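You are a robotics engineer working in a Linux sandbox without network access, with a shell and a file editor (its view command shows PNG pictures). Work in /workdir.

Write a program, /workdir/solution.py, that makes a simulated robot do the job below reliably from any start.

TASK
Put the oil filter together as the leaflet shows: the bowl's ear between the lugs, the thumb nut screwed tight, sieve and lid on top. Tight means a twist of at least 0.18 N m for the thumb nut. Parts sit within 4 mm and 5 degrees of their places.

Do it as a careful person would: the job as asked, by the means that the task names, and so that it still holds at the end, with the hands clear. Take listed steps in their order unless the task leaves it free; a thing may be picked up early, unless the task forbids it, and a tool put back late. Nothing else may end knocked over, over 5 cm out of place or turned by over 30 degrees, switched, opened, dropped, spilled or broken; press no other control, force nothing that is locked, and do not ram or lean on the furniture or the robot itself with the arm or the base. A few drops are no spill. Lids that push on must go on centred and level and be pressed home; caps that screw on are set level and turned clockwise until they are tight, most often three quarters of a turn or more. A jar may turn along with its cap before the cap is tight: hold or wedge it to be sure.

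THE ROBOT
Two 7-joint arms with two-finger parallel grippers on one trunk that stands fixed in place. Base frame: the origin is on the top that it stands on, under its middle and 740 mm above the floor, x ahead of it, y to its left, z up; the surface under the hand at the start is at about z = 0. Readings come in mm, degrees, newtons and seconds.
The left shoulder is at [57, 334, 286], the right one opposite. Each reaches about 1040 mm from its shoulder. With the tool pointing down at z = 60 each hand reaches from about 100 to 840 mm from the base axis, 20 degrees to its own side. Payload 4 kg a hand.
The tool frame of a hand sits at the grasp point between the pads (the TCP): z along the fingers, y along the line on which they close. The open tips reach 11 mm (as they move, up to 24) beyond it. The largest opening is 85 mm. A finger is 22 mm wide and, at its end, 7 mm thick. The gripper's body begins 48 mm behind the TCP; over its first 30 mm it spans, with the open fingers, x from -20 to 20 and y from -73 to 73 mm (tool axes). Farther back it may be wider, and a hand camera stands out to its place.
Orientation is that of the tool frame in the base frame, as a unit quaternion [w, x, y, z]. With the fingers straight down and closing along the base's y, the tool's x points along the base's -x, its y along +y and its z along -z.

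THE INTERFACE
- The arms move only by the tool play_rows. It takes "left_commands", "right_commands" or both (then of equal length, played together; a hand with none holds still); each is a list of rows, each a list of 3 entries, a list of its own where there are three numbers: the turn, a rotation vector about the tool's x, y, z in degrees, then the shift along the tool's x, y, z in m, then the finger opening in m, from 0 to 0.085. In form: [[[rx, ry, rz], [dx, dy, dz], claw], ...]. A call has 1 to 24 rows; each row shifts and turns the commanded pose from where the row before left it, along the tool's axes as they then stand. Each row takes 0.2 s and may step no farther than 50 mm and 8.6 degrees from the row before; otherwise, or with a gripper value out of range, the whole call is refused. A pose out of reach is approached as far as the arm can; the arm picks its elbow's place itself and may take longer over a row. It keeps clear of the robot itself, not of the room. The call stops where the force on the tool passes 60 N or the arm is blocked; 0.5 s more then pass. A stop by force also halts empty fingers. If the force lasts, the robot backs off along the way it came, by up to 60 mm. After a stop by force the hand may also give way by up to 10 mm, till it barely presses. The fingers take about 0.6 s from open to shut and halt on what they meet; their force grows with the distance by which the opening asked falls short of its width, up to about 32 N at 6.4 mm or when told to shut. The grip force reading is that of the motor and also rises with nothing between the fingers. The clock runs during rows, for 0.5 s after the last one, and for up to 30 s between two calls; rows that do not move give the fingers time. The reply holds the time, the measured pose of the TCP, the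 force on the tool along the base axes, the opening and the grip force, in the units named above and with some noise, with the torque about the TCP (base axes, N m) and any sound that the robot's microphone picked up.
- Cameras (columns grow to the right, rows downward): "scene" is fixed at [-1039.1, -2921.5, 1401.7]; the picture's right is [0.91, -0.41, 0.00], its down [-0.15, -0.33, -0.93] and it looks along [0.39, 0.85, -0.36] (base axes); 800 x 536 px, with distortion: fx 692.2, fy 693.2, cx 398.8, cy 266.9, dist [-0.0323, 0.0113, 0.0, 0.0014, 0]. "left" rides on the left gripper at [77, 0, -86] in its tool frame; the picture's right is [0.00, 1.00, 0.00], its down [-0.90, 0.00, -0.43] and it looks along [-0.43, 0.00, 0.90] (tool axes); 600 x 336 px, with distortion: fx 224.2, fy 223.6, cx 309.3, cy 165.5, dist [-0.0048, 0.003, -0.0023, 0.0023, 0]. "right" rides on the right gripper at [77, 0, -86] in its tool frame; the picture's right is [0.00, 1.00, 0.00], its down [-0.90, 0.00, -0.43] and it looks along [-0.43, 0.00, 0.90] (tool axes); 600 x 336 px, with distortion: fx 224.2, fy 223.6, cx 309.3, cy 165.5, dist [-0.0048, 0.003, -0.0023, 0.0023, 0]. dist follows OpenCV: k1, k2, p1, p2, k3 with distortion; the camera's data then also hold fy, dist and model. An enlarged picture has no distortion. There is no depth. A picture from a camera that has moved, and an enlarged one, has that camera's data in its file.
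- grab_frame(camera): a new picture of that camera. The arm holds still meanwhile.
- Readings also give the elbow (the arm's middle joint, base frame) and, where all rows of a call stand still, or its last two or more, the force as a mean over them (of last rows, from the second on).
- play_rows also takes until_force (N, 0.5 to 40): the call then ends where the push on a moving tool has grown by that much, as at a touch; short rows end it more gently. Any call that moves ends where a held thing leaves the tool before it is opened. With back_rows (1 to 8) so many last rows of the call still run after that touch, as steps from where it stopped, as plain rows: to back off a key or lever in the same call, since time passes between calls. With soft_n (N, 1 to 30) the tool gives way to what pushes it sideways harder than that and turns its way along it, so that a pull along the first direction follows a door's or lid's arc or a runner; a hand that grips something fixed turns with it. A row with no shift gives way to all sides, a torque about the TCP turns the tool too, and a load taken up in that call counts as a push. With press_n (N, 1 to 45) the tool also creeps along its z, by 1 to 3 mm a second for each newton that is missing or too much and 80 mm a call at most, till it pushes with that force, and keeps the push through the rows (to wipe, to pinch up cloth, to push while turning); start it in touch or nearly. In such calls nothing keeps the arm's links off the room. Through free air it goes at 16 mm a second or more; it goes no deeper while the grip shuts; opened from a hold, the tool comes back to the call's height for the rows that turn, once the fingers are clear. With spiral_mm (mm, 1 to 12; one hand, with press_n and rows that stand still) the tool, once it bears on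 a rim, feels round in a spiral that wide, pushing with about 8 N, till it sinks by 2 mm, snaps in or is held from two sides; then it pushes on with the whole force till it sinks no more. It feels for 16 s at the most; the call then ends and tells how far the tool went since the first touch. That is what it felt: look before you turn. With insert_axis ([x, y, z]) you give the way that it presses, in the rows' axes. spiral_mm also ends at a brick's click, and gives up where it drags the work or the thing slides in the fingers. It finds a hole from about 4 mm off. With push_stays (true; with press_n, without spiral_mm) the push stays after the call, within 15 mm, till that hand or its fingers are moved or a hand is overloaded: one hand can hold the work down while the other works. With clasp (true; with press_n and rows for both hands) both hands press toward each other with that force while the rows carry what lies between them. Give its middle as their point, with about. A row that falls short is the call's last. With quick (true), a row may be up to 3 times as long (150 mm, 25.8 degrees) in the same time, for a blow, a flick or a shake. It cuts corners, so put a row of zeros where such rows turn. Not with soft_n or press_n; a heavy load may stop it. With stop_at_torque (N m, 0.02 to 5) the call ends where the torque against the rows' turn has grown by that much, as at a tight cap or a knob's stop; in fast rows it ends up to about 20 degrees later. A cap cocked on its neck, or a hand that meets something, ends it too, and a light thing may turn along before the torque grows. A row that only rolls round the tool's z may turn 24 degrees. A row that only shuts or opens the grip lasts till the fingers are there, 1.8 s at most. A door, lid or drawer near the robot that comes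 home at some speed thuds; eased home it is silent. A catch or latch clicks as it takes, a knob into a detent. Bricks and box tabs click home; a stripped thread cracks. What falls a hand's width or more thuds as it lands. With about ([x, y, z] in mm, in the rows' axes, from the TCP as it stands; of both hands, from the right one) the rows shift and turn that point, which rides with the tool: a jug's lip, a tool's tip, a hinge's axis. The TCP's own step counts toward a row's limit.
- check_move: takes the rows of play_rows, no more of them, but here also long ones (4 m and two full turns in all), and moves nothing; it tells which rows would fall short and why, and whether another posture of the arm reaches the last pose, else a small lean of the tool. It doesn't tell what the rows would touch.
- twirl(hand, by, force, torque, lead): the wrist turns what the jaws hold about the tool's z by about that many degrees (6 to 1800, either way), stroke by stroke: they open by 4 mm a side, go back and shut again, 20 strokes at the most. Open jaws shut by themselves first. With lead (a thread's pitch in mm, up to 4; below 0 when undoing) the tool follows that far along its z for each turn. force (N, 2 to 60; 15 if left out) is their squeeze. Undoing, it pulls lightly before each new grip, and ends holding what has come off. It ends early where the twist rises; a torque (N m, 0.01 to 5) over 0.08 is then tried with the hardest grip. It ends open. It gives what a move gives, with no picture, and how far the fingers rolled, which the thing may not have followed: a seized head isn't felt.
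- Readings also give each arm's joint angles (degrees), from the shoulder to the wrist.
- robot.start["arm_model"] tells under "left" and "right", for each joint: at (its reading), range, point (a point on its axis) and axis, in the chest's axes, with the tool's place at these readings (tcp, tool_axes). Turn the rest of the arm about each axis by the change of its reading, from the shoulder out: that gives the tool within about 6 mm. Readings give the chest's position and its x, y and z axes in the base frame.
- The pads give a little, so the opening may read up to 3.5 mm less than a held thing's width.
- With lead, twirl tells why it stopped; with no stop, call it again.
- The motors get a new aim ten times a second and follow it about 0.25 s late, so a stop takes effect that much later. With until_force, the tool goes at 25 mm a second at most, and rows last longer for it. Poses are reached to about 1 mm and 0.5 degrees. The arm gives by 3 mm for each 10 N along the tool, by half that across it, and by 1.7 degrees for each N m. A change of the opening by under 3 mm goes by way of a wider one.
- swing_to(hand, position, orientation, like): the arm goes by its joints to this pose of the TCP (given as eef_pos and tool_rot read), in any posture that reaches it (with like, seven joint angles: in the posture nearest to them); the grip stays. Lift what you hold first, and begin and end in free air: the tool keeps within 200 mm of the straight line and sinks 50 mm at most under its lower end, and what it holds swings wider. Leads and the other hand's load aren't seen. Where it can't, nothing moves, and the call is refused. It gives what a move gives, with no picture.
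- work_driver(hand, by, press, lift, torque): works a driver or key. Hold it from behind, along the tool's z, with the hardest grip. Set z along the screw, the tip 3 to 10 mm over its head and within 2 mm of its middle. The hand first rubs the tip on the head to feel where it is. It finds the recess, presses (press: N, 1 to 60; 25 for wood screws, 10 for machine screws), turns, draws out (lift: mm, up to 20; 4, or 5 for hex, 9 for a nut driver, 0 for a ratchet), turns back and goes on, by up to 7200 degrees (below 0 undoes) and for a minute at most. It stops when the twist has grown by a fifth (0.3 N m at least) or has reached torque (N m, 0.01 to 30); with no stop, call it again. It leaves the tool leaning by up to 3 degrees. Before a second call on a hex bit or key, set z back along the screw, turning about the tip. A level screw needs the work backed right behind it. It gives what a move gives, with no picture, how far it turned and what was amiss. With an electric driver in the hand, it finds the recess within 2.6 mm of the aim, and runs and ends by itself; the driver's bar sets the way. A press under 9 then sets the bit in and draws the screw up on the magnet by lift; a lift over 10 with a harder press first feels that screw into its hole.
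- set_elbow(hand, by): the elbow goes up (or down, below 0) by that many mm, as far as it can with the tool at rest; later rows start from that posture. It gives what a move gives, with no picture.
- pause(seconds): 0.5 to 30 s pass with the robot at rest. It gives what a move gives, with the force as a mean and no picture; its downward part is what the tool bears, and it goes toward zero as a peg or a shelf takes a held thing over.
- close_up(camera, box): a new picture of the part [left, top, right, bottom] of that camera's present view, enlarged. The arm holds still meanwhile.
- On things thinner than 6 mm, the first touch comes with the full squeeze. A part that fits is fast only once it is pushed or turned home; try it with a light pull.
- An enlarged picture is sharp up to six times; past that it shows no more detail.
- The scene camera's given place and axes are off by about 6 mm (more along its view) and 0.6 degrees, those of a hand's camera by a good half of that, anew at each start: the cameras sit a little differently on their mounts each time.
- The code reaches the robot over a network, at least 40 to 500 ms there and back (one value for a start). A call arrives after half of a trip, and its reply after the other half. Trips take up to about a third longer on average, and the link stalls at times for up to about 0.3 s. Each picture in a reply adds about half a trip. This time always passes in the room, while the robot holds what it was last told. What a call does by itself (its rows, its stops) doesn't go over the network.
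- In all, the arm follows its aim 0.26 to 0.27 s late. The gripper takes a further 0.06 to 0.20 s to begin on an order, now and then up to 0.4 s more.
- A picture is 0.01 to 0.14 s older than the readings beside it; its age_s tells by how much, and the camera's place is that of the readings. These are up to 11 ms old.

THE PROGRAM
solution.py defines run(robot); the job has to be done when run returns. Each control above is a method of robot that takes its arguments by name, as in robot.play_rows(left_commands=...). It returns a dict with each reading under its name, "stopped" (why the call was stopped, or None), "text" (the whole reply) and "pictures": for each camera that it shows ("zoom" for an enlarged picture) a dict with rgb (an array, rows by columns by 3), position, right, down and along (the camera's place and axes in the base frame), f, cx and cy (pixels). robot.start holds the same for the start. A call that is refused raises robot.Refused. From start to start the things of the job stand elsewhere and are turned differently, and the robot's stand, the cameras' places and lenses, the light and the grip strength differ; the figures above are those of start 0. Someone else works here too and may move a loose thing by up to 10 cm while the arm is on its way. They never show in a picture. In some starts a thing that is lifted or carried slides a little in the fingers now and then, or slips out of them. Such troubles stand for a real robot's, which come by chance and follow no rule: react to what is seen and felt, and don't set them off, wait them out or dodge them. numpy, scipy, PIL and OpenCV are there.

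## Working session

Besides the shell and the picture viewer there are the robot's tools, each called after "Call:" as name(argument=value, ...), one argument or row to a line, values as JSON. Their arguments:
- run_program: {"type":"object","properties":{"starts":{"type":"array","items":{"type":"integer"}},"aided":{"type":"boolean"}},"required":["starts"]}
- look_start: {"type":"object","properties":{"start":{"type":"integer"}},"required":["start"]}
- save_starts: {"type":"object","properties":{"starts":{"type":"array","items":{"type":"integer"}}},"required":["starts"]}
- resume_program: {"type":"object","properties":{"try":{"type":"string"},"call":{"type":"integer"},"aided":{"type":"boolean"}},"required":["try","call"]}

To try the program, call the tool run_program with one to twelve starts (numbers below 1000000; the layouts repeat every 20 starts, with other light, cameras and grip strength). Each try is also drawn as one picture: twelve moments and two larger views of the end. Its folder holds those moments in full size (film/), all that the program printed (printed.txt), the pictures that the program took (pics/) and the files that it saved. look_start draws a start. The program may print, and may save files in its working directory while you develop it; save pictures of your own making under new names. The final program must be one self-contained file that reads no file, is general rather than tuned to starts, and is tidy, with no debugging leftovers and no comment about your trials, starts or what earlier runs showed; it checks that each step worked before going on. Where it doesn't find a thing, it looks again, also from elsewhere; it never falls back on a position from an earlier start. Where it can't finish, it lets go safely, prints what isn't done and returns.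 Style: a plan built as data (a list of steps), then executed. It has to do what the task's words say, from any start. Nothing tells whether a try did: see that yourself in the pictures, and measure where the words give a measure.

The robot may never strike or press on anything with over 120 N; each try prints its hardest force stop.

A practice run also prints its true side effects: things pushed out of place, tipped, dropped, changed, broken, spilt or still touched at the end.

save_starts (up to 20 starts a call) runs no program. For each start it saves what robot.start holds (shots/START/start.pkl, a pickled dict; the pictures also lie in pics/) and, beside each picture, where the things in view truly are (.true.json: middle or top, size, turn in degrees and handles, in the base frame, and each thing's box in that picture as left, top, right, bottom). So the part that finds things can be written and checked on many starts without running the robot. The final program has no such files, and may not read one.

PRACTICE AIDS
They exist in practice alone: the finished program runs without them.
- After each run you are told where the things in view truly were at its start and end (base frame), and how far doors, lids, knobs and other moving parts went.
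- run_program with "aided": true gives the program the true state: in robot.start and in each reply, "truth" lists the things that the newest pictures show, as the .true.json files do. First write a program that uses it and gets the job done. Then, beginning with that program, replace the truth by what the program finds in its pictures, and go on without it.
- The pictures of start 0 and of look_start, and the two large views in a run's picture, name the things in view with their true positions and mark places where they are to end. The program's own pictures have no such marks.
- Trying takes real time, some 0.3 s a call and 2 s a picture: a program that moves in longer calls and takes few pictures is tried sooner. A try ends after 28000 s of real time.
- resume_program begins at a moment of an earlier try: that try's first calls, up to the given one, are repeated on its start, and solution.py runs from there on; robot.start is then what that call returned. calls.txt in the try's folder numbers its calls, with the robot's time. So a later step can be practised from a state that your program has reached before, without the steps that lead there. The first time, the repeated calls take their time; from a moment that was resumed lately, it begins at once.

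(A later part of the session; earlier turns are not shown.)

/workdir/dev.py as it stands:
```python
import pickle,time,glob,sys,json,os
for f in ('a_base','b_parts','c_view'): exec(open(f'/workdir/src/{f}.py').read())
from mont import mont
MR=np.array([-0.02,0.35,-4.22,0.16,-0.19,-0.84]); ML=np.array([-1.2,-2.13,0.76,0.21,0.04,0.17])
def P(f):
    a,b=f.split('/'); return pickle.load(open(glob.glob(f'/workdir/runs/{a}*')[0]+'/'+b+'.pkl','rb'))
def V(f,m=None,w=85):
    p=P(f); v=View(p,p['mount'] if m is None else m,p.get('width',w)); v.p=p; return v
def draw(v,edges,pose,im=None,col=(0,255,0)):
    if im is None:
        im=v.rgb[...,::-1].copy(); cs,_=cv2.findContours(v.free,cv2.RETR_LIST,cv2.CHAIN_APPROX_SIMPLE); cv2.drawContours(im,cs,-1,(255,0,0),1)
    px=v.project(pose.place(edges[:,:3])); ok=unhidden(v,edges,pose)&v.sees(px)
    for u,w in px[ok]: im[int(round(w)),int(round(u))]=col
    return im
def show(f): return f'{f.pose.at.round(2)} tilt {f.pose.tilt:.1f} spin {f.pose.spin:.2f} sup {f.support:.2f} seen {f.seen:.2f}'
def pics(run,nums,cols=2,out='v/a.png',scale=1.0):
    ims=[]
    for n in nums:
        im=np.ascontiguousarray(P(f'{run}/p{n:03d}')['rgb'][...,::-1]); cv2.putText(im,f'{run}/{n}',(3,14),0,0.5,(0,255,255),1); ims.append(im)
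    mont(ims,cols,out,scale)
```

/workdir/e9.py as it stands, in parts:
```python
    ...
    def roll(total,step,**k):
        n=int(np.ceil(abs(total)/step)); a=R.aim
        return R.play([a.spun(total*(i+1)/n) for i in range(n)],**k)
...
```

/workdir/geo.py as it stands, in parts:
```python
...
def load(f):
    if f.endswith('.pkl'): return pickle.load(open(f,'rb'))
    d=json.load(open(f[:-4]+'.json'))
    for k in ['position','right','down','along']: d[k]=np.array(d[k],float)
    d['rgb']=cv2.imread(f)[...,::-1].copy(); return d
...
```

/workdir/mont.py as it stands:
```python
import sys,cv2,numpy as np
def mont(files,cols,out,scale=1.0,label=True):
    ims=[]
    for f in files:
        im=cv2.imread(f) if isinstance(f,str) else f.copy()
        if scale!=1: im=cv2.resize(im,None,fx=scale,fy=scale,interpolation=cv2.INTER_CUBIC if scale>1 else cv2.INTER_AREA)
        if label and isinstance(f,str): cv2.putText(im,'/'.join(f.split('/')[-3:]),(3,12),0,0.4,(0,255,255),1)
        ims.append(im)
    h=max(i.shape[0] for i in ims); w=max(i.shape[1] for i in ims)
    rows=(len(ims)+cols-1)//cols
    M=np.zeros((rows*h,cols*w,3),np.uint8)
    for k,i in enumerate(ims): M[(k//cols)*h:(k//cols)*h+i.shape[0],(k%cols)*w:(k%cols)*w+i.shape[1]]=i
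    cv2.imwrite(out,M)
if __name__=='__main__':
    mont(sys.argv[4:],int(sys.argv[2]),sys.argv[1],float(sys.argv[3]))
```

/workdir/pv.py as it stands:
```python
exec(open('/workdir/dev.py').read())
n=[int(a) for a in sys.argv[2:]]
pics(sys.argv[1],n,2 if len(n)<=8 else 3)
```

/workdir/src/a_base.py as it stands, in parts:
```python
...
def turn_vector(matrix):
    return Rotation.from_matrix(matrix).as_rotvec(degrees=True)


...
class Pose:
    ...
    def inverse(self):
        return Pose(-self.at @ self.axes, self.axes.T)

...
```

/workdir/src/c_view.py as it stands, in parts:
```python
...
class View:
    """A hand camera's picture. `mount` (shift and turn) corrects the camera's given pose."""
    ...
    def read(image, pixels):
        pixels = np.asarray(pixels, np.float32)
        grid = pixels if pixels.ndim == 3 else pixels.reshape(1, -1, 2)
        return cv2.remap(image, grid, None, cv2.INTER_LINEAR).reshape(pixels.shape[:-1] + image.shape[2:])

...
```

```bash
cd /workdir && sed -n '/=====SCREW/,$p' runs/013_start0/printed.txt | grep -v -E 'picture|pot lid' | cut -c1-150
```

```text
=====SCREW
  #100 r play_rows t=168.3 pos [401.4 267.  109.8] w 31.0 F [ 0.5 -0.3 -1.7] T [-0.01  0.02  0.01] J7 -132.1 
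None
  #101 r play_rows t=169.5 pos [401.4 267.5 110.3] w 47.8 F [ 0.8  0.7 -0.8] T [-0.02  0.02 -0.02] J7 -132.5 
  #102 r play_rows t=175.1 pos [402.3 267.4 110.7] w 47.8 F [-0.2  0.5  0.2] T [ 0.01 -0.01  0.01] J7 128.8 
None
[396.36 264.88  81.1 ] tilt 0.0 spin -2.69 sup 0.32 seen 1.00 tool [402.62 267.26 110.25] 6.41
      TRUE oil pot [373.0, 264.0, 56.0] 169.0 0 [0.0, 112.0]
      TRUE thumb nut [396.0, 272.0, 46.0] -165.0 0 [37.0, 55.0]
  #104 r play_rows t=176.8 pos [395.9 264.2 107.1] w 47.8 F [1.1 0.5 0. ] T [ 0.04 -0.01  0.  ] J7 127.0 
  #105 r play_rows t=178.2 pos [395.1 264.8 106.5] w 0.1 F [-0.1 -1.  -0.1] T [ 0.   -0.02  0.02] J7 127.4 
  #106 r play_rows t=183.6 pos [395.1 264.4 107.4] w 0.1 F [-0.7 -0.3  0.1] T [ 0.01 -0.02  0.02] J7 -131.3 
None
  #107 r play_rows t=185.1 pos [395.8 264.3 106.9] w 47.5 F [ 0.   1.  -0.2] T [0.01 0.   0.01] J7 -131.2 
  #108 r play_rows t=190.8 pos [395.6 264.4 107.3] w 47.5 F [-0.3 -0.4 -0.2] T [-0.01  0.05  0.01] J7 126.7 
None
[399.5  262.96  76.9 ] tilt 0.0 spin 2.76 sup 0.35 seen 1.00 tool [396.18 263.99 107.55] 6.12
      TRUE oil pot [373.0, 264.0, 56.0] 169.0 0 [0.0, 112.0]
      TRUE thumb nut [396.0, 272.0, 46.0] -165.0 0 [37.0, 55.0]
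  #110 r play_rows t=192.7 pos [398.9 263.5 101.6] w 47.5 F [-0.5 -0.6  0.1] T [ 0.02 -0.01  0.  ] J7 127.0 
  #111 r play_rows t=194.2 pos [399.  263.6 102. ] w 0.0 F [-0.3  0.1  0.9] T [-0.01  0.02  0.01] J7 127.0 
  #112 r play_rows t=199.6 pos [397.5 263.7 102.4] w 0.0 F [-0.2  0.6 -1.3] T [-0.02 -0.01 -0.04] J7 -128.2 
None
  #113 r play_rows t=201.0 pos [398.6 263.2 101.7] w 47.6 F [-0.8  0.  -0.1] T [0.   0.01 0.03] J7 -128.0 
  #114 r play_rows t=206.5 pos [399.2 263.3 102.3] w 47.6 F [-0.5 -0.2 -0.4] T [-0.01 -0.02  0.01] J7 127.2 
None
[398.31 264.47  74.3 ] tilt 0.0 spin 9.05 sup 0.33 seen 1.00 tool [399.74 263.42 102.04] 6.45
      TRUE oil pot [373.0, 264.0, 56.0] 169.0 0 [0.0, 112.0]
      TRUE thumb nut [396.0, 272.0, 46.0] -165.0 0 [37.0, 55.0]
  #116 r play_rows t=208.3 pos [397.2 264.4 100.3] w 47.6 F [1.2 0.4 0. ] T [ 0.   -0.01 -0.01] J7 126.7 
  #117 r play_rows t=210.1 pos [397.3 264.5 100.6] w 0.0 F [-0.3  0.3 -0.5] T [-0.02  0.01  0.  ] J7 126.7 
  #118 r play_rows t=215.5 pos [397.4 264.6 100.3] w 0.0 F [0.4 0.5 0.2] T [ 0.01 -0.04  0.  ] J7 -128.3 
None
  #119 r play_rows t=216.9 pos [397.4 264.7 100.2] w 48.5 F [-0.7  0.5  0.3] T [ 0.03 -0.03 -0.03] J7 -128.2 
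  #120 r play_rows t=222.4 pos [397.6 264.6 101.2] w 48.5 F [0.  0.2 0.3] T [ 0.   -0.03  0.  ] J7 127.8 
None
[398.29 264.22  74.26] tilt 0.0 spin 4.66 sup 0.24 seen 1.00 tool [398.38 264.35 100.97] 6.26
      TRUE oil pot [373.0, 264.0, 56.0] 169.0 0 [0.0, 112.0]
      TRUE thumb nut [396.0, 272.0, 46.0] -165.0 0 [37.0, 55.0]
  #122 r play_rows t=224.2 pos [397.7 264.7  99.9] w 48.5 F [-0.8  0.1 -0.1] T [0.   0.03 0.  ] J7 127.5 
  #123 r play_rows t=225.8 pos [397.6 264.7  99.8] w 0.1 F [-0.2 -0.2  0.9] T [ 0.   -0.01  0.03] J7 127.5 
  #124 r play_rows t=231.4 pos [397.5 264.4 100.1] w 0.1 F [ 0.7 -0.5  0.1] T [ 0.01  0.   -0.02] J7 -130.8 
None
  #125 r play_rows t=232.8 pos [397.6 264.3 100.1] w 48.5 F [ 0.5 -0.6  0.3] T [ 0.03 -0.02  0.03] J7 -130.7 
  #126 r play_rows t=238.3 pos [397.7 264.6  99.9] w 48.7 F [-0.2 -0.1 -0.1] T [-0.04  0.    0.02] J7 127.1 
None
[397.37 264.66  75.55] tilt 0.0 spin 6.88 sup 0.31 seen 1.00 tool [398.04 264.47  99.89] 6.47
      TRUE oil pot [373.0, 264.0, 56.0] 169.0 0 [0.0, 112.0]
      TRUE thumb nut [396.0, 272.0, 46.0] -165.0 0 [37.0, 55.0]
  #128 r play_rows t=239.9 pos [396.4 265.2 101.3] w 48.7 F [0. 0. 0.] T [0.   0.01 0.  ] J7 126.8 
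  #129 r play_rows t=241.3 pos [396.5 265.2 101.3] w 0.0 F [ 0.6  1.8 -0.1] T [-0.01 -0.05 -0.01] J7 126.8 
  #130 r play_rows t=246.7 pos [396.8 265.1 101.1] w 0.0 F [ 0.2  0.6 -0.9] T [ 0.   -0.06 -0.01] J7 -128.4 
None
  #131 r play_rows t=248.1 pos [397.2 265.2 101.9] w 48.1 F [ 0.6 -0.3  0.1] T [0.   0.02 0.02] J7 -128.3 
  #132 r play_rows t=253.6 pos [397.7 264.7 101.4] w 48.1 F [ 0.1 -0.2 -0.5] T [ 0.   -0.01  0.01] J7 127.5 
None
[398.64 264.74  74.05] tilt 0.0 spin 6.80 sup 0.27 seen 1.00 tool [397.94 264.69 101.18] 6.42
      TRUE oil pot [373.0, 264.0, 56.0] 169.0 0 [0.0, 112.0]
      TRUE thumb nut [396.0, 272.0, 46.0] -165.0 0 [37.0, 55.0]
  #134 r play_rows t=255.5 pos [396.9 264.6 100.3] w 48.1 F [-1.4  1.1  0. ] T [ 0.01 -0.02  0.04] J7 127.2 
  #135 r play_rows t=257.1 pos [396.9 264.6 100.1] w 0.0 F [-0.3  0.9  0.4] T [ 0.02 -0.02  0.01] J7 127.2 
  #136 r play_rows t=262.7 pos [396.7 265.  100.3] w 0.0 F [0.2 0.7 0.6] T [-0.01 -0.01  0.05] J7 -130.6 
None
  #137 r play_rows t=264.1 pos [396.5 264.9 100.3] w 47.8 F [ 0.8 -0.1 -0.3] T [ 0.    0.   -0.05] J7 -130.8 
  #138 r play_rows t=269.6 pos [397.6 264.7 100.5] w 47.8 F [-1.1  0.2  0.1] T [-0.02 -0.01  0.01] J7 127.6 
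None
[399.31 264.59  72.96] tilt 0.0 spin 7.66 sup 0.25 seen 1.00 tool [398.64 264.27  99.94] 6.31
      TRUE oil pot [373.0, 264.0, 56.0] 169.0 0 [0.0, 112.0]
      TRUE thumb nut [396.0, 272.0, 46.0] -165.0 0 [37.0, 55.0]
  #140 r play_rows t=271.4 pos [397.7 264.8  99.2] w 47.8 F [ 0.3  0.5 -0.6] T [-0.04  0.   -0.01] J7 127.3 
  #141 r play_rows t=272.8 pos [397.8 265.3 100. ] w 0.0 F [ 0.3  0.1 -0.6] T [ 0.03 -0.01  0.01] J7 127.4 
  #142 r play_rows t=278.2 pos [398.  265.1  98.9] w 0.0 F [ 0.2 -0.7  0.7] T [ 0.02 -0.01 -0.01] J7 -128.7 
None
  #143 r play_rows t=279.6 pos [397.9 265.2  99.9] w 48.5 F [-0.1  0.7  0.3] T [-0.01 -0.01  0.01] J7 -128.7 
  #144 r play_rows t=285.3 pos [397.9 265.4  99.1] w 48.5 F [-0.1  0.6  0.6] T [0.02 0.   0.  ] J7 130.0 
None
[400.03 267.26  71.43] tilt 0.0 spin 14.77 sup 0.29 seen 1.00 tool [398.64 265.19  99.  ] 6.35
      TRUE oil pot [373.0, 264.0, 56.0] 169.0 0 [0.0, 112.0]
      TRUE thumb nut [396.0, 272.0, 46.0] -165.0 0 [37.0, 55.0]
  #146 r play_rows t=287.1 pos [399.6 267.5  97.8] w 48.7 F [ 0.3 -0.5  0.1] T [-0.02  0.01  0.03] J7 130.3 
  #147 r play_rows t=288.9 pos [399.4 267.5  98.2] w 0.1 F [ 0.2  0.7 -0.4] T [ 0.01 -0.02 -0.01] J7 130.3 
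  #148 r play_rows t=294.5 pos [399.6 268.   97.9] w 0.1 F [ 0.  -0.3  0.4] T [ 0.   -0.01  0.05] J7 -128.8 
None
  #149 r play_rows t=296.3 pos [399.6 268.   98. ] w 48.6 F [0.3 0.4 0.2] T [-0.02 -0.01  0.02] J7 -128.8 
  #150 r play_rows t=301.8 pos [399.9 267.7  98. ] w 48.9 F [ 0.2 -0.4  0.2] T [-0.02  0.    0.01] J7 131.0 
None
[396.89 266.01  74.21] tilt 0.0 spin 1.87 sup 0.33 seen 1.00 tool [400.57 266.83  97.86] 6.12
      TRUE oil pot [373.0, 264.0, 56.0] 169.0 0 [0.0, 112.0]
      TRUE thumb nut [396.0, 272.0, 46.0] -165.0 0 [37.0, 55.0]
  #152 r play_rows t=303.6 pos [395.5 266.2 100.1] w 48.9 F [-0.1 -0.7  0.8] T [ 0.02 -0.02 -0.03] J7 130.2 
  #153 r play_rows t=305.0 pos [395.4 266.2  99.9] w 0.0 F [ 0.7  0.6 -0.2] T [0.01 0.01 0.  ] J7 130.3 
  #154 r play_rows t=310.4 pos [394.7 267.3 100.1] w 0.0 F [-1.3  1.   0.5] T [-0.03  0.01  0.  ] J7 -128.6 
None
  #155 r play_rows t=311.8 pos [395.  266.6 100.2] w 48.8 F [ 0.6  0.3 -0.1] T [ 0.    0.   -0.01] J7 -128.4 
  #156 r play_rows t=317.4 pos [396.1 266.6 100.8] w 48.8 F [-0.4 -0.1  0.6] T [ 0.02 -0.03 -0.01] J7 130.6 
None
[402.49 266.    70.05] tilt 0.0 spin -6.62 sup 0.27 seen 1.00 tool [396.57 266.26 100.58] 6.23
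      TRUE oil pot [373.0, 264.0, 56.0] 169.0 0 [0.0, 112.0]
      TRUE thumb nut [396.0, 272.0, 46.0] -165.0 0 [37.0, 55.0]
  #158 r play_rows t=319.3 pos [401.9 266.5  96.2] w 48.8 F [-0.5  0.5 -0.3] T [-0.02 -0.01  0.  ] J7 131.4 
  #159 r play_rows t=320.7 pos [401.8 266.6  96.5] w 0.1 F [-0.3 -0.1 -0.8] T [0.04 0.04 0.05] J7 131.4 
  #160 r play_rows t=326.1 pos [401.  266.3  95.7] w 0.1 F [-0.2  0.4  0.9] T [0.03 0.   0.02] J7 -128.9 
None
  #161 r play_rows t=327.5 pos [401.2 266.1  95.6] w 47.6 F [-0.1  0.  -0.1] T [-0.04  0.05  0.  ] J7 -128.7 
  #162 r play_rows t=333.0 pos [402.2 266.2  95.6] w 47.6 F [ 0.7 -0.6  0.5] T [-0.02 -0.01 -0.01] J7 131.0 
None
[404.32 269.31  67.43] tilt 0.0 spin -4.09 sup 0.33 seen 1.00 tool [402.95 266.25  95.38] 6.29
      TRUE oil pot [373.0, 264.0, 56.0] 169.0 0 [0.0, 112.0]
      TRUE thumb nut [396.0, 272.0, 46.0] -165.0 0 [37.0, 55.0]
  #164 r play_rows t=334.6 pos [403.  269.5  93.2] w 47.6 F [-0.9 -0.1 -0.8] T [ 0.02 -0.04  0.02] J7 131.3 
  #165 r play_rows t=336.0 pos [403.2 269.4  93.3] w 0.0 F [-0.5  0.4 -0.9] T [-0.02  0.03  0.  ] J7 131.2 
  #166 r play_rows t=342.3 pos [402.8 269.6  94.2] w 0.0 F [-0.2 -0.4 -0.7] T [ 0.02 -0.03 -0.01] J7 -129.4 
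None
  #167 r play_rows t=343.9 pos [402.7 269.6  94.2] w 48.5 F [-0.2 -0.7 -0.4] T [ 0.01 -0.01 -0.03] J7 -129.4 
  #168 r play_rows t=349.5 pos [403.4 269.2  94.1] w 48.5 F [ 0.1 -0.2  0.4] T [ 0.   -0.01  0.  ] J7 133.1 
None
[406.5  269.87  66.36] tilt 0.0 spin 2.33 sup 0.28 seen 1.00 tool [404.24 269.19  94.77] 6.35
      TRUE oil pot [373.0, 264.0, 56.0] 169.0 0 [0.0, 112.0]
      TRUE thumb nut [396.0, 272.0, 46.0] -165.0 0 [37.0, 55.0]
  #170 r play_rows t=351.3 pos [405.6 270.1  92.2] w 49.1 F [-0.4  0.6  0.4] T [-0.05  0.    0.01] J7 133.2 
  #171 r play_rows t=352.9 pos [405.2 269.7  91.9] w 0.0 F [-0.1 -0.3  0.5] T [-0.01 -0.01  0.02] J7 133.1 
  #172 r play_rows t=358.5 pos [405.  269.9  92.1] w 0.0 F [ 0.4  0.  -0.1] T [-0.01  0.   -0.01] J7 -130.1 
None
  #173 r play_rows t=359.9 pos [405.3 269.8  92.3] w 47.9 F [0.  0.6 0.2] T [0.02 0.01 0.  ] J7 -129.9 
      TRUE oil pot [373.0, 264.0, 56.0] 169.0 0 [0.0, 112.0]
      TRUE thumb nut [396.0, 272.0, 46.0] -165.0 0 [37.0, 55.0]
  #175 r play_rows t=361.2 pos [405.4 269.7  92.2] w 47.9 F [ 0.3 -0.3 -0.1] T [-0.01  0.02 -0.04] J7 -134.1 
      TRUE oil pot [373.0, 264.0, 56.0] 169.0 0 [0.0, 112.0]
      TRUE strainer bowl [288.0, 523.0, 49.0] 39.0 0 [8.0, 90.0]
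      TRUE thumb nut [396.0, 272.0, 46.0] -165.0 0 [37.0, 55.0]
  #177 r play_rows t=362.6 pos [405.7 269.6  91.8] w 47.9 F [-0.3  0.6 -0.4] T [0.03 0.01 0.03] J7 -137.5 
      TRUE oil pot [373.0, 264.0, 56.0] 169.0 0 [0.0, 112.0]
      TRUE strainer bowl [288.0, 523.0, 49.0] 39.0 0 [8.0, 90.0]
      TRUE thumb nut [396.0, 272.0, 46.0] -165.0 0 [37.0, 55.0]
  #179 r play_rows t=364.8 pos [404.3 270.   92.9] w 47.9 F [0.3 0.  0.5] T [-0.01 -0.04 -0.01] J7 -141.8 
      TRUE oil pot [373.0, 264.0, 56.0] 169.0 0 [0.0, 112.0]
      TRUE strainer bowl [288.0, 523.0, 49.0] 39.0 0 [8.0, 90.0]
      TRUE thumb nut [396.0, 272.0, 46.0] -165.0 0 [37.0, 55.0]
  #181 r play_rows t=366.2 pos [404.8 269.5  92.3] w 47.9 F [ 0.4  0.1 -0.1] T [-0.01  0.01 -0.01] J7 -145.8 
      TRUE oil pot [373.0, 264.0, 56.0] 169.0 0 [0.0, 112.0]
      TRUE strainer bowl [288.0, 523.0, 49.0] 39.0 0 [8.0, 90.0]
      TRUE thumb nut [396.0, 272.0, 46.0] -165.0 0 [37.0, 55.0]
  #183 r play_rows t=367.6 pos [405.6 269.9  92.5] w 47.9 F [ 0.9 -0.9 -0.2] T [0.01 0.01 0.  ] J7 -149.7 
      TRUE oil pot [373.0, 264.0, 56.0] 169.0 0 [0.0, 112.0]
      TRUE strainer bowl [288.0, 523.0, 49.0] 39.0 0 [8.0, 90.0]
      TRUE thumb nut [396.0, 272.0, 46.0] -165.0 0 [37.0, 55.0]
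  #185 r play_rows t=369.0 pos [404.8 270.1  91.8] w 47.9 F [ 0.  -0.8  0.2] T [-0.02 -0.02 -0.01] J7 -153.1 
      TRUE oil pot [373.0, 264.0, 56.0] 169.0 0 [0.0, 112.0]
      TRUE strainer bowl [288.0, 523.0, 49.0] 39.0 0 [8.0, 90.0]
      TRUE thumb nut [396.0, 272.0, 46.0] -165.0 0 [37.0, 55.0]
  #187 r play_rows t=370.5 pos [404.4 270.2  92.6] w 47.9 F [-0.5  0.   0. ] T [0.01 0.01 0.03] J7 -157.6 
      TRUE oil pot [373.0, 264.0, 56.0] 169.0 0 [0.0, 112.0]
      TRUE strainer bowl [288.0, 523.0, 49.0] 39.0 0 [8.0, 90.0]
      TRUE thumb nut [396.0, 272.0, 46.0] -165.0 0 [37.0, 55.0]
  #189 r play_rows t=371.9 pos [404.7 270.   92.1] w 47.9 F [ 0.3  0.3 -0.6] T [-0.01 -0.02  0.02] J7 -161.6 
      TRUE oil pot [373.0, 264.0, 56.0] 169.0 0 [0.0, 112.0]
      TRUE strainer bowl [288.0, 523.0, 49.0] 39.0 0 [8.0, 90.0]
      TRUE thumb nut [396.0, 272.0, 46.0] -165.0 0 [37.0, 55.0]
  #191 r play_rows t=373.4 pos [405.  270.4  92.5] w 47.9 F [-0.1  0.5  0.3] T [ 0.01 -0.03  0.  ] J7 -165.2 
      TRUE oil pot [373.0, 264.0, 56.0] 169.0 0 [0.0, 112.0]
      TRUE strainer bowl [288.0, 523.0, 49.0] 39.0 0 [8.0, 90.0]
      TRUE thumb nut [396.0, 272.0, 46.0] -165.0 0 [37.0, 55.0]
  #193 r play_rows t=375.6 pos [405.5 269.8  92.3] w 47.9 F [ 0.3  0.5 -0.1] T [ 0.    0.03 -0.01] J7 -169.2 
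      TRUE oil pot [373.0, 264.0, 56.0] 169.0 0 [0.0, 112.0]
      TRUE strainer bowl [288.0, 523.0, 49.0] 39.0 0 [8.0, 90.0]
      TRUE thumb nut [396.0, 272.0, 46.0] -165.0 0 [37.0, 55.0]
  #195 r play_rows t=377.0 pos [405.2 269.8  91.9] w 47.9 F [-0.6  0.5  0. ] T [ 0.01 -0.01 -0.01] J7 -172.7 
      TRUE oil pot [373.0, 264.0, 56.0] 169.0 0 [0.0, 112.0]
      TRUE strainer bowl [288.0, 523.0, 49.0] 39.0 0 [8.0, 90.0]
      TRUE thumb nut [396.0, 272.0, 46.0] -165.0 0 [37.0, 55.0]
  #197 r play_rows t=378.3 pos [405.  269.7  92. ] w 47.9 F [-0.2 -0.1 -0.8] T [ 0.06 -0.03  0.  ] J7 -175.6 
      TRUE oil pot [373.0, 264.0, 56.0] 169.0 0 [0.0, 112.0]
      TRUE strainer bowl [288.0, 523.0, 49.0] 39.0 0 [8.0, 90.0]
      TRUE thumb nut [396.0, 272.0, 46.0] -165.0 0 [37.0, 55.0]
  #199 r play_rows t=379.8 pos [404.4 270.5  91.2] w 47.9 F [ 0.3 -0.4 -0.6] T [-0.02 -0.05  0.02] J7 -175.3 
      TRUE oil pot [373.0, 264.0, 56.0] 169.0 0 [0.0, 112.0]
      TRUE strainer bowl [288.0, 523.0, 49.0] 39.0 0 [8.0, 90.0]
      TRUE thumb nut [396.0, 272.0, 46.0] -165.0 0 [37.0, 55.0]
  #201 r play_rows t=381.2 pos [404.1 270.1  92. ] w 47.9 F [-0.4  0.6 -0.3] T [-0.03  0.    0.  ] J7 -175.5 
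      TRUE oil pot [373.0, 264.0, 56.0] 169.0 0 [0.0, 112.0]
      TRUE strainer bowl [288.0, 523.0, 49.0] 39.0 0 [8.0, 90.0]
      TRUE thumb nut [396.0, 272.0, 46.0] -165.0 0 [37.0, 55.0]
```

```bash
cd /workdir && sed -n 6,22p runs/013_start0/printed.txt | cut -c1-170; grep -n -A6 'pressure plate \[4' runs/013_start0/printed.txt | head -20 | cut -c1-150;  python3 pv.py 013 6 10
```

```text
  #4 l play_rows t=14.5 pos [285.5 532.9 217.4] w 29.8 F [ 0.4 -0.4 -0.1] T [ 0.02 -0.03  0.02] J7 51.5 
  #5 l play_rows t=15.7 pos [285.5 533.3 132.3] w 29.8 F [-0.5 -0.1  0.3] T [ 0.   -0.01  0.03] J7 52.4 
  #6 l picture
[277.36 473.6    8.13] tilt 0.3 spin 31.00 sup 0.91 seen 0.73 [277.36 473.6    8.13] tilt 0.3 spin 30.62 sup 0.59 seen 1.00
  #7 l play_rows t=19.3 pos [286.2 533.9  96.7] w 29.8 F [-0.1 -0.1 -0.6] T [-0.04  0.01 -0.03] J7 52.9 
  #8 l play_rows t=20.7 pos [286.2 533.8  96.8] w 3.3 F [-0.1 -0.2 -0.2] T [ 0.    0.04 -0.02] J7 52.9 
  #9 l play_rows t=22.1 pos [284.9 533.9 221.7] w 0.1 F [-0.4 -0.6 -0.1] T [0.03 0.02 0.01] J7 51.8 
  #10 l picture
[285.88 457.26 139.14] tilt 9.2 spin 31.10 sup 0.13 seen 0.54 [285.88 457.26 139.14] tilt 9.2 spin -142.58 sup 0.00 seen 0.00
held vs plan [ -0.37991687 -19.59920866   5.43908843] [  -2.99924093  -13.50399981 -173.07145397]
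  #11 l play_rows t=24.1 pos [285.  533.5 221.9] w 0.1 F [ 0.1  0.  -0.4] T [-0.04 -0.02 -0.02] J7 52.1 STOP stopped in row 1 (left hand): the held thing left the tool; t
  #12 l picture
pot [385.5  263.62   0.  ] tilt 0.0 spin 169.20 sup 1.00 seen 0.15 [385.5  263.62   0.  ] tilt 0.0 spin 167.18 sup 0.67 seen 0.55
  #13 l play_rows t=30.2 pos [436.9 301.9 154.1] w 0.1 F [-0.8 -0.3  0. ] T [ 0.01 -0.05  0.  ] J7 28.2 
  #14 l picture
  #15 l play_rows t=32.6 pos [437.  302.7 132.1] w 0.1 F [-1.   0.  -0.3] T [-0.02  0.02 -0.03] J7 26.2 
bowl at [386.69348641 263.48028083  38.98079318]
105:pressure plate [467.98  35.48   9.36] tilt 0.6 spin 0.00 sup 0.90 seen 1.00
106:      TRUE pressure plate [467.0, 36.0, 15.0] 74.0 0 [8.0, 21.0]
107-off [ 0.82 -0.35  0.5 ]
108-  #66 r play_rows t=113.1 pos [467.3  36.2  61.1] w 45.5 F [0.  0.1 0.2] T [ 0.   -0.03 -0.01] J7 -47.4 
109-  #67 r play_rows t=114.9 pos [467.9  35.9  35.5] w 45.5 F [0.6 0.7 0.3] T [-0.01  0.01  0.01] J7 -47.5 
110-  #68 r play_rows t=116.3 pos [468.3  36.6  35.9] w 18.9 F [-1.2 -0.9  0.8] T [-0.03 -0.02 -0.01] J7 -47.6 
111-  #69 r play_rows t=118.3 pos [467.8  36.1  95.1] w 18.9 F [ 0.6 -0.1 -0.6] T [ 0.01  0.   -0.03] J7 -46.8 
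112-  #70 r picture
113:pressure plate [468.56  35.46  69.67] tilt 1.0 spin 0.33 sup 0.93 seen 0.67
114-held vs plan [ 0.08 -0.38  1.96] [ 0.64 -0.54 -0.34]
115:      TRUE pressure plate [467.0, 36.0, 74.0] 68.0 0 [67.0, 81.0]
116-  #71 r play_rows t=121.1 pos [466.6  35.5 224.4] w 18.9 F [ 0.1 -0.3 -0.5] T [-0.02  0.01  0.  ] J7 -46.2 
117-  #72 r play_rows t=123.2 pos [411.8 222.2 226.2] w 0.1 F [-1.1  0.9  0.3] T [-0.06 -0.1   0.03] J7 -36.5 STOP stopped in row 6 (right hand): the 
118-      t: 123.2 |  {'heard': 'thud'}
119-  #73 r play_rows t=125.2 pos [401.5 264.6 161.1] w 0.1 F [-0.1  0.   1.4] T [0.01 0.02 0.01] J7 -33.4 
120-  #74 r picture
121-pressure plate [397.04 248.01 135.87] tilt 22.2 spin 31.71 sup 0.12 seen 0.32
--
126:pressure plate [403.94 264.79 108.29] tilt 0.4 spin 29.71 sup 0.15 seen 0.38
127-strainer bowl [402.74 262.78  33.31] tilt 5.8 spin 169.20 sup 0.23 seen 0.49
```

View /workdir/v/a.png

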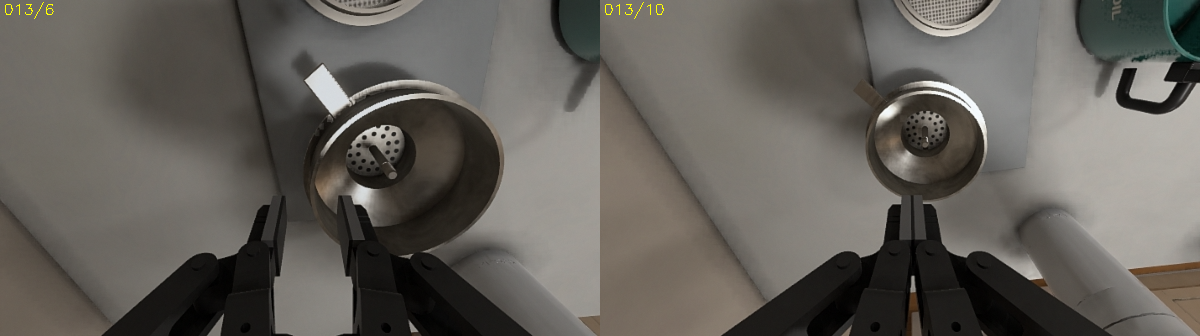

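```bash
cd /workdir && cat > t_a.py <<'E'
exec(open('dev.py').read())
np.set_printoptions(suppress=True,precision=2)
for s in range(0,20):
    d=pickle.load(open(f'shots/{s}/start.pkl','rb')); o=[]
    for h in ('left','right'):
        v=View(d['pictures'][h],np.zeros(6),85); T=Pose(d[h+'_eef_pos'],Rotation.from_quat(np.roll(d[h+'_tool_rot'],-1)).as_matrix())
        e=T.inverse()@v.tool; o+=[e.at,turn_vector(e.axes),v.focal,v.centre]
    print(s,*o)
print({k:v for k,v in d['pictures']['left'].items() if k!='rgb'})
import json
for s in range(20):
    T={}
    for c in ['scene','left','right']:
        for t in json.load(open(f'shots/{s}/pics/000_{c}.true.json'))['things']: T[t['name']]=t
    l=T.get('oil filter leaflet'); print(s,l and (l['centre'],l['size'],l['yaw']), T.get('oil pot lid',{}).get('centre'), [n for n in T if n not in("oil pot","strainer bowl","felt disc","charcoal cartridge","pressure plate","thumb nut","crumb sieve","oil pot lid","oil filter leaflet","grey prep board","beige prep board")])
E
python3 t_a.py; python3 mont.py v/a.png 4 0.75 shots/{1,3,5,6,9,11,14,17}/pics/000_{left,right}.png
```

```text
0 [-0.93  0.22  0.26] [-0.    0.04 -0.09] [224.2 223.6] [309.3 165.5] [-0.74 -0.33 -0.03] [-0.05  0.09 -0.08] [224.2 223.6] [309.3 165.5]
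1 [-0.77  0.32  0.23] [-0.09  0.02  0.08] [224.2 223.6] [309.3 165.5] [-0.79  0.    0.01] [-0.08  0.01  0.08] [224.2 223.6] [309.3 165.5]
2 [-0.18  0.63  0.23] [-0.05 -0.01  0.06] [224.2 223.6] [309.3 165.5] [-0.82  0.88 -0.21] [-0.11 -0.08 -0.01] [224.2 223.6] [309.3 165.5]
3 [ 0.15 -0.51  0.35] [-0.02  0.03  0.03] [224.2 223.6] [309.3 165.5] [ 0.3  -0.27  0.  ] [-0.05  0.    0.04] [224.2 223.6] [309.3 165.5]
4 [0.58 0.02 0.18] [-0.03 -0.01 -0.06] [224.2 223.6] [309.3 165.5] [ 0.41  0.24 -0.29] [-0.05  0.01 -0.04] [224.2 223.6] [309.3 165.5]
5 [-0.8   0.51  0.2 ] [-0.    0.   -0.01] [224.2 223.6] [309.3 165.5] [-0.88  0.04  0.02] [-0.02  0.01 -0.01] [224.2 223.6] [309.3 165.5]
6 [-0.76  0.85  0.04] [ 0.06 -0.04 -0.03] [224.2 223.6] [309.3 165.5] [-0.72  0.41 -0.21] [ 0.12  0.03 -0.01] [224.2 223.6] [309.3 165.5]
7 [-0.38  0.09  0.02] [ 0.01  0.02 -0.  ] [224.2 223.6] [309.3 165.5] [-0.78  0.03 -0.17] [0.06 0.06 0.03] [224.2 223.6] [309.3 165.5]
8 [-0.71  0.22  0.4 ] [-0.16 -0.07  0.01] [224.2 223.6] [309.3 165.5] [-0.38 -0.22 -0.38] [-0.18 -0.06  0.  ] [224.2 223.6] [309.3 165.5]
9 [-0.71  0.3   0.29] [-0.02 -0.01  0.09] [224.2 223.6] [309.3 165.5] [-0.82 -0.27 -0.42] [-0.04 -0.01  0.09] [224.2 223.6] [309.3 165.5]
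10 [0.1  0.54 0.1 ] [ 0.02  0.   -0.13] [224.2 223.6] [309.3 165.5] [-0.07  0.75 -0.07] [ 0.01  0.02 -0.12] [224.2 223.6] [309.3 165.5]
11 [ 0.22 -0.65 -0.18] [ 0.06  0.01 -0.11] [224.2 223.6] [309.3 165.5] [ 0.34  0.27 -0.35] [ 0.01 -0.04 -0.06] [224.2 223.6] [309.3 165.5]
12 [-0.13  0.47  0.36] [-0.01  0.04  0.03] [224.2 223.6] [309.3 165.5] [ 0.18  0.69 -0.32] [-0.01 -0.01  0.02] [224.2 223.6] [309.3 165.5]
13 [-0.97  0.12  0.13] [-0.03  0.02 -0.13] [224.2 223.6] [309.3 165.5] [-0.49 -0.51 -0.09] [-0.03  0.01 -0.11] [224.2 223.6] [309.3 165.5]
14 [ 0.24 -0.34  0.25] [-0.01 -0.04 -0.1 ] [224.2 223.6] [309.3 165.5] [ 0.21  0.46 -0.38] [-0.02 -0.06 -0.1 ] [224.2 223.6] [309.3 165.5]
15 [0.22 0.25 0.14] [ 0.03 -0.12  0.  ] [224.2 223.6] [309.3 165.5] [-0.22  0.43 -0.4 ] [ 0.02 -0.15  0.03] [224.2 223.6] [309.3 165.5]
16 [ 0.14 -0.37  0.25] [ 0.11 -0.04 -0.07] [224.2 223.6] [309.3 165.5] [ 0.41  0.19 -0.09] [ 0.08  0.01 -0.08] [224.2 223.6] [309.3 165.5]
17 [-0.65 -0.36  0.16] [ 0.02 -0.03 -0.06] [224.2 223.6] [309.3 165.5] [-0.46 -0.64 -0.25] [ 0.01 -0.04 -0.06] [224.2 223.6] [309.3 165.5]
18 [ 0.21 -0.74 -0.08] [-0.   -0.06 -0.05] [224.2 223.6] [309.3 165.5] [ 0.03  0.09 -0.15] [-0.06 -0.11 -0.07] [224.2 223.6] [309.3 165.5]
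19 [-0.26  0.63  0.44] [-0.04  0.03 -0.13] [224.2 223.6] [309.3 165.5] [-0.88  0.41 -0.27] [-0.03  0.06 -0.06] [224.2 223.6] [309.3 165.5]
{'position': array([338.7, 197.4, 415. ]), 'right': array([-0.,  1.,  0.]), 'down': array([0.9 , 0.  , 0.43]), 'along': array([ 0.43,  0.  , -0.9 ]), 'f': 224.2, 'cx': 309.3, 'cy': 165.5, 'fy': 223.6, 'dist': array([-0.,  0., -0.,  0.,  0.]), 'model': 'radial', 'age_s': 0.047}
0 ([630.0, 234.0, 133.0], [420.0, 193.0, 265.0], -90.0) [345.0, 24.0, 27.0] []
1 ([630.0, 234.0, 133.0], [420.0, 193.0, 265.0], -90.0) [345.0, 24.0, 27.0] []
2 ([630.0, 234.0, 133.0], [420.0, 193.0, 265.0], -90.0) [345.0, 24.0, 27.0] []
3 ([633.0, 147.0, 133.0], [420.0, 193.0, 265.0], -90.0) [345.0, -76.0, 27.0] []
4 ([630.0, 234.0, 133.0], [420.0, 193.0, 265.0], -90.0) [345.0, 24.0, 27.0] []
5 ([580.0, 184.0, 133.0], [420.0, 193.0, 265.0], -90.0) [295.0, -26.0, 27.0] []
6 ([630.0, 234.0, 133.0], [420.0, 193.0, 265.0], -90.0) [326.0, 22.0, 27.0] []
7 ([630.0, 134.0, 133.0], [420.0, 193.0, 265.0], -90.0) [345.0, -76.0, 27.0] []
8 ([530.0, 234.0, 133.0], [420.0, 193.0, 265.0], -90.0) [245.0, 24.0, 27.0] []
9 ([530.0, 234.0, 133.0], [420.0, 193.0, 265.0], -90.0) [238.0, 28.0, 27.0] []
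10 ([630.0, 234.0, 133.0], [420.0, 193.0, 265.0], -90.0) [345.0, 24.0, 27.0] []
11 ([630.0, 134.0, 133.0], [420.0, 193.0, 265.0], -90.0) [345.0, -76.0, 27.0] []
12 ([630.0, 134.0, 133.0], [420.0, 193.0, 265.0], -90.0) [331.0, -75.0, 27.0] []
13 ([630.0, 184.0, 133.0], [420.0, 193.0, 265.0], -90.0) [345.0, -26.0, 27.0] []
14 ([635.0, 243.0, 133.0], [420.0, 193.0, 265.0], -90.0) [345.0, -26.0, 27.0] []
15 ([630.0, 234.0, 133.0], [420.0, 193.0, 265.0], -90.0) [345.0, 24.0, 27.0] []
16 ([630.0, 234.0, 133.0], [420.0, 193.0, 265.0], -90.0) [345.0, 24.0, 27.0] []
17 ([630.0, 234.0, 133.0], [420.0, 193.0, 265.0], -90.0) [333.0, 11.0, 27.0] []
18 ([630.0, 134.0, 133.0], [420.0, 193.0, 265.0], -90.0) [334.0, -62.0, 27.0] []
19 ([630.0, 134.0, 133.0], [420.0, 193.0, 265.0], -90.0) [345.0, -76.0, 27.0] []
```

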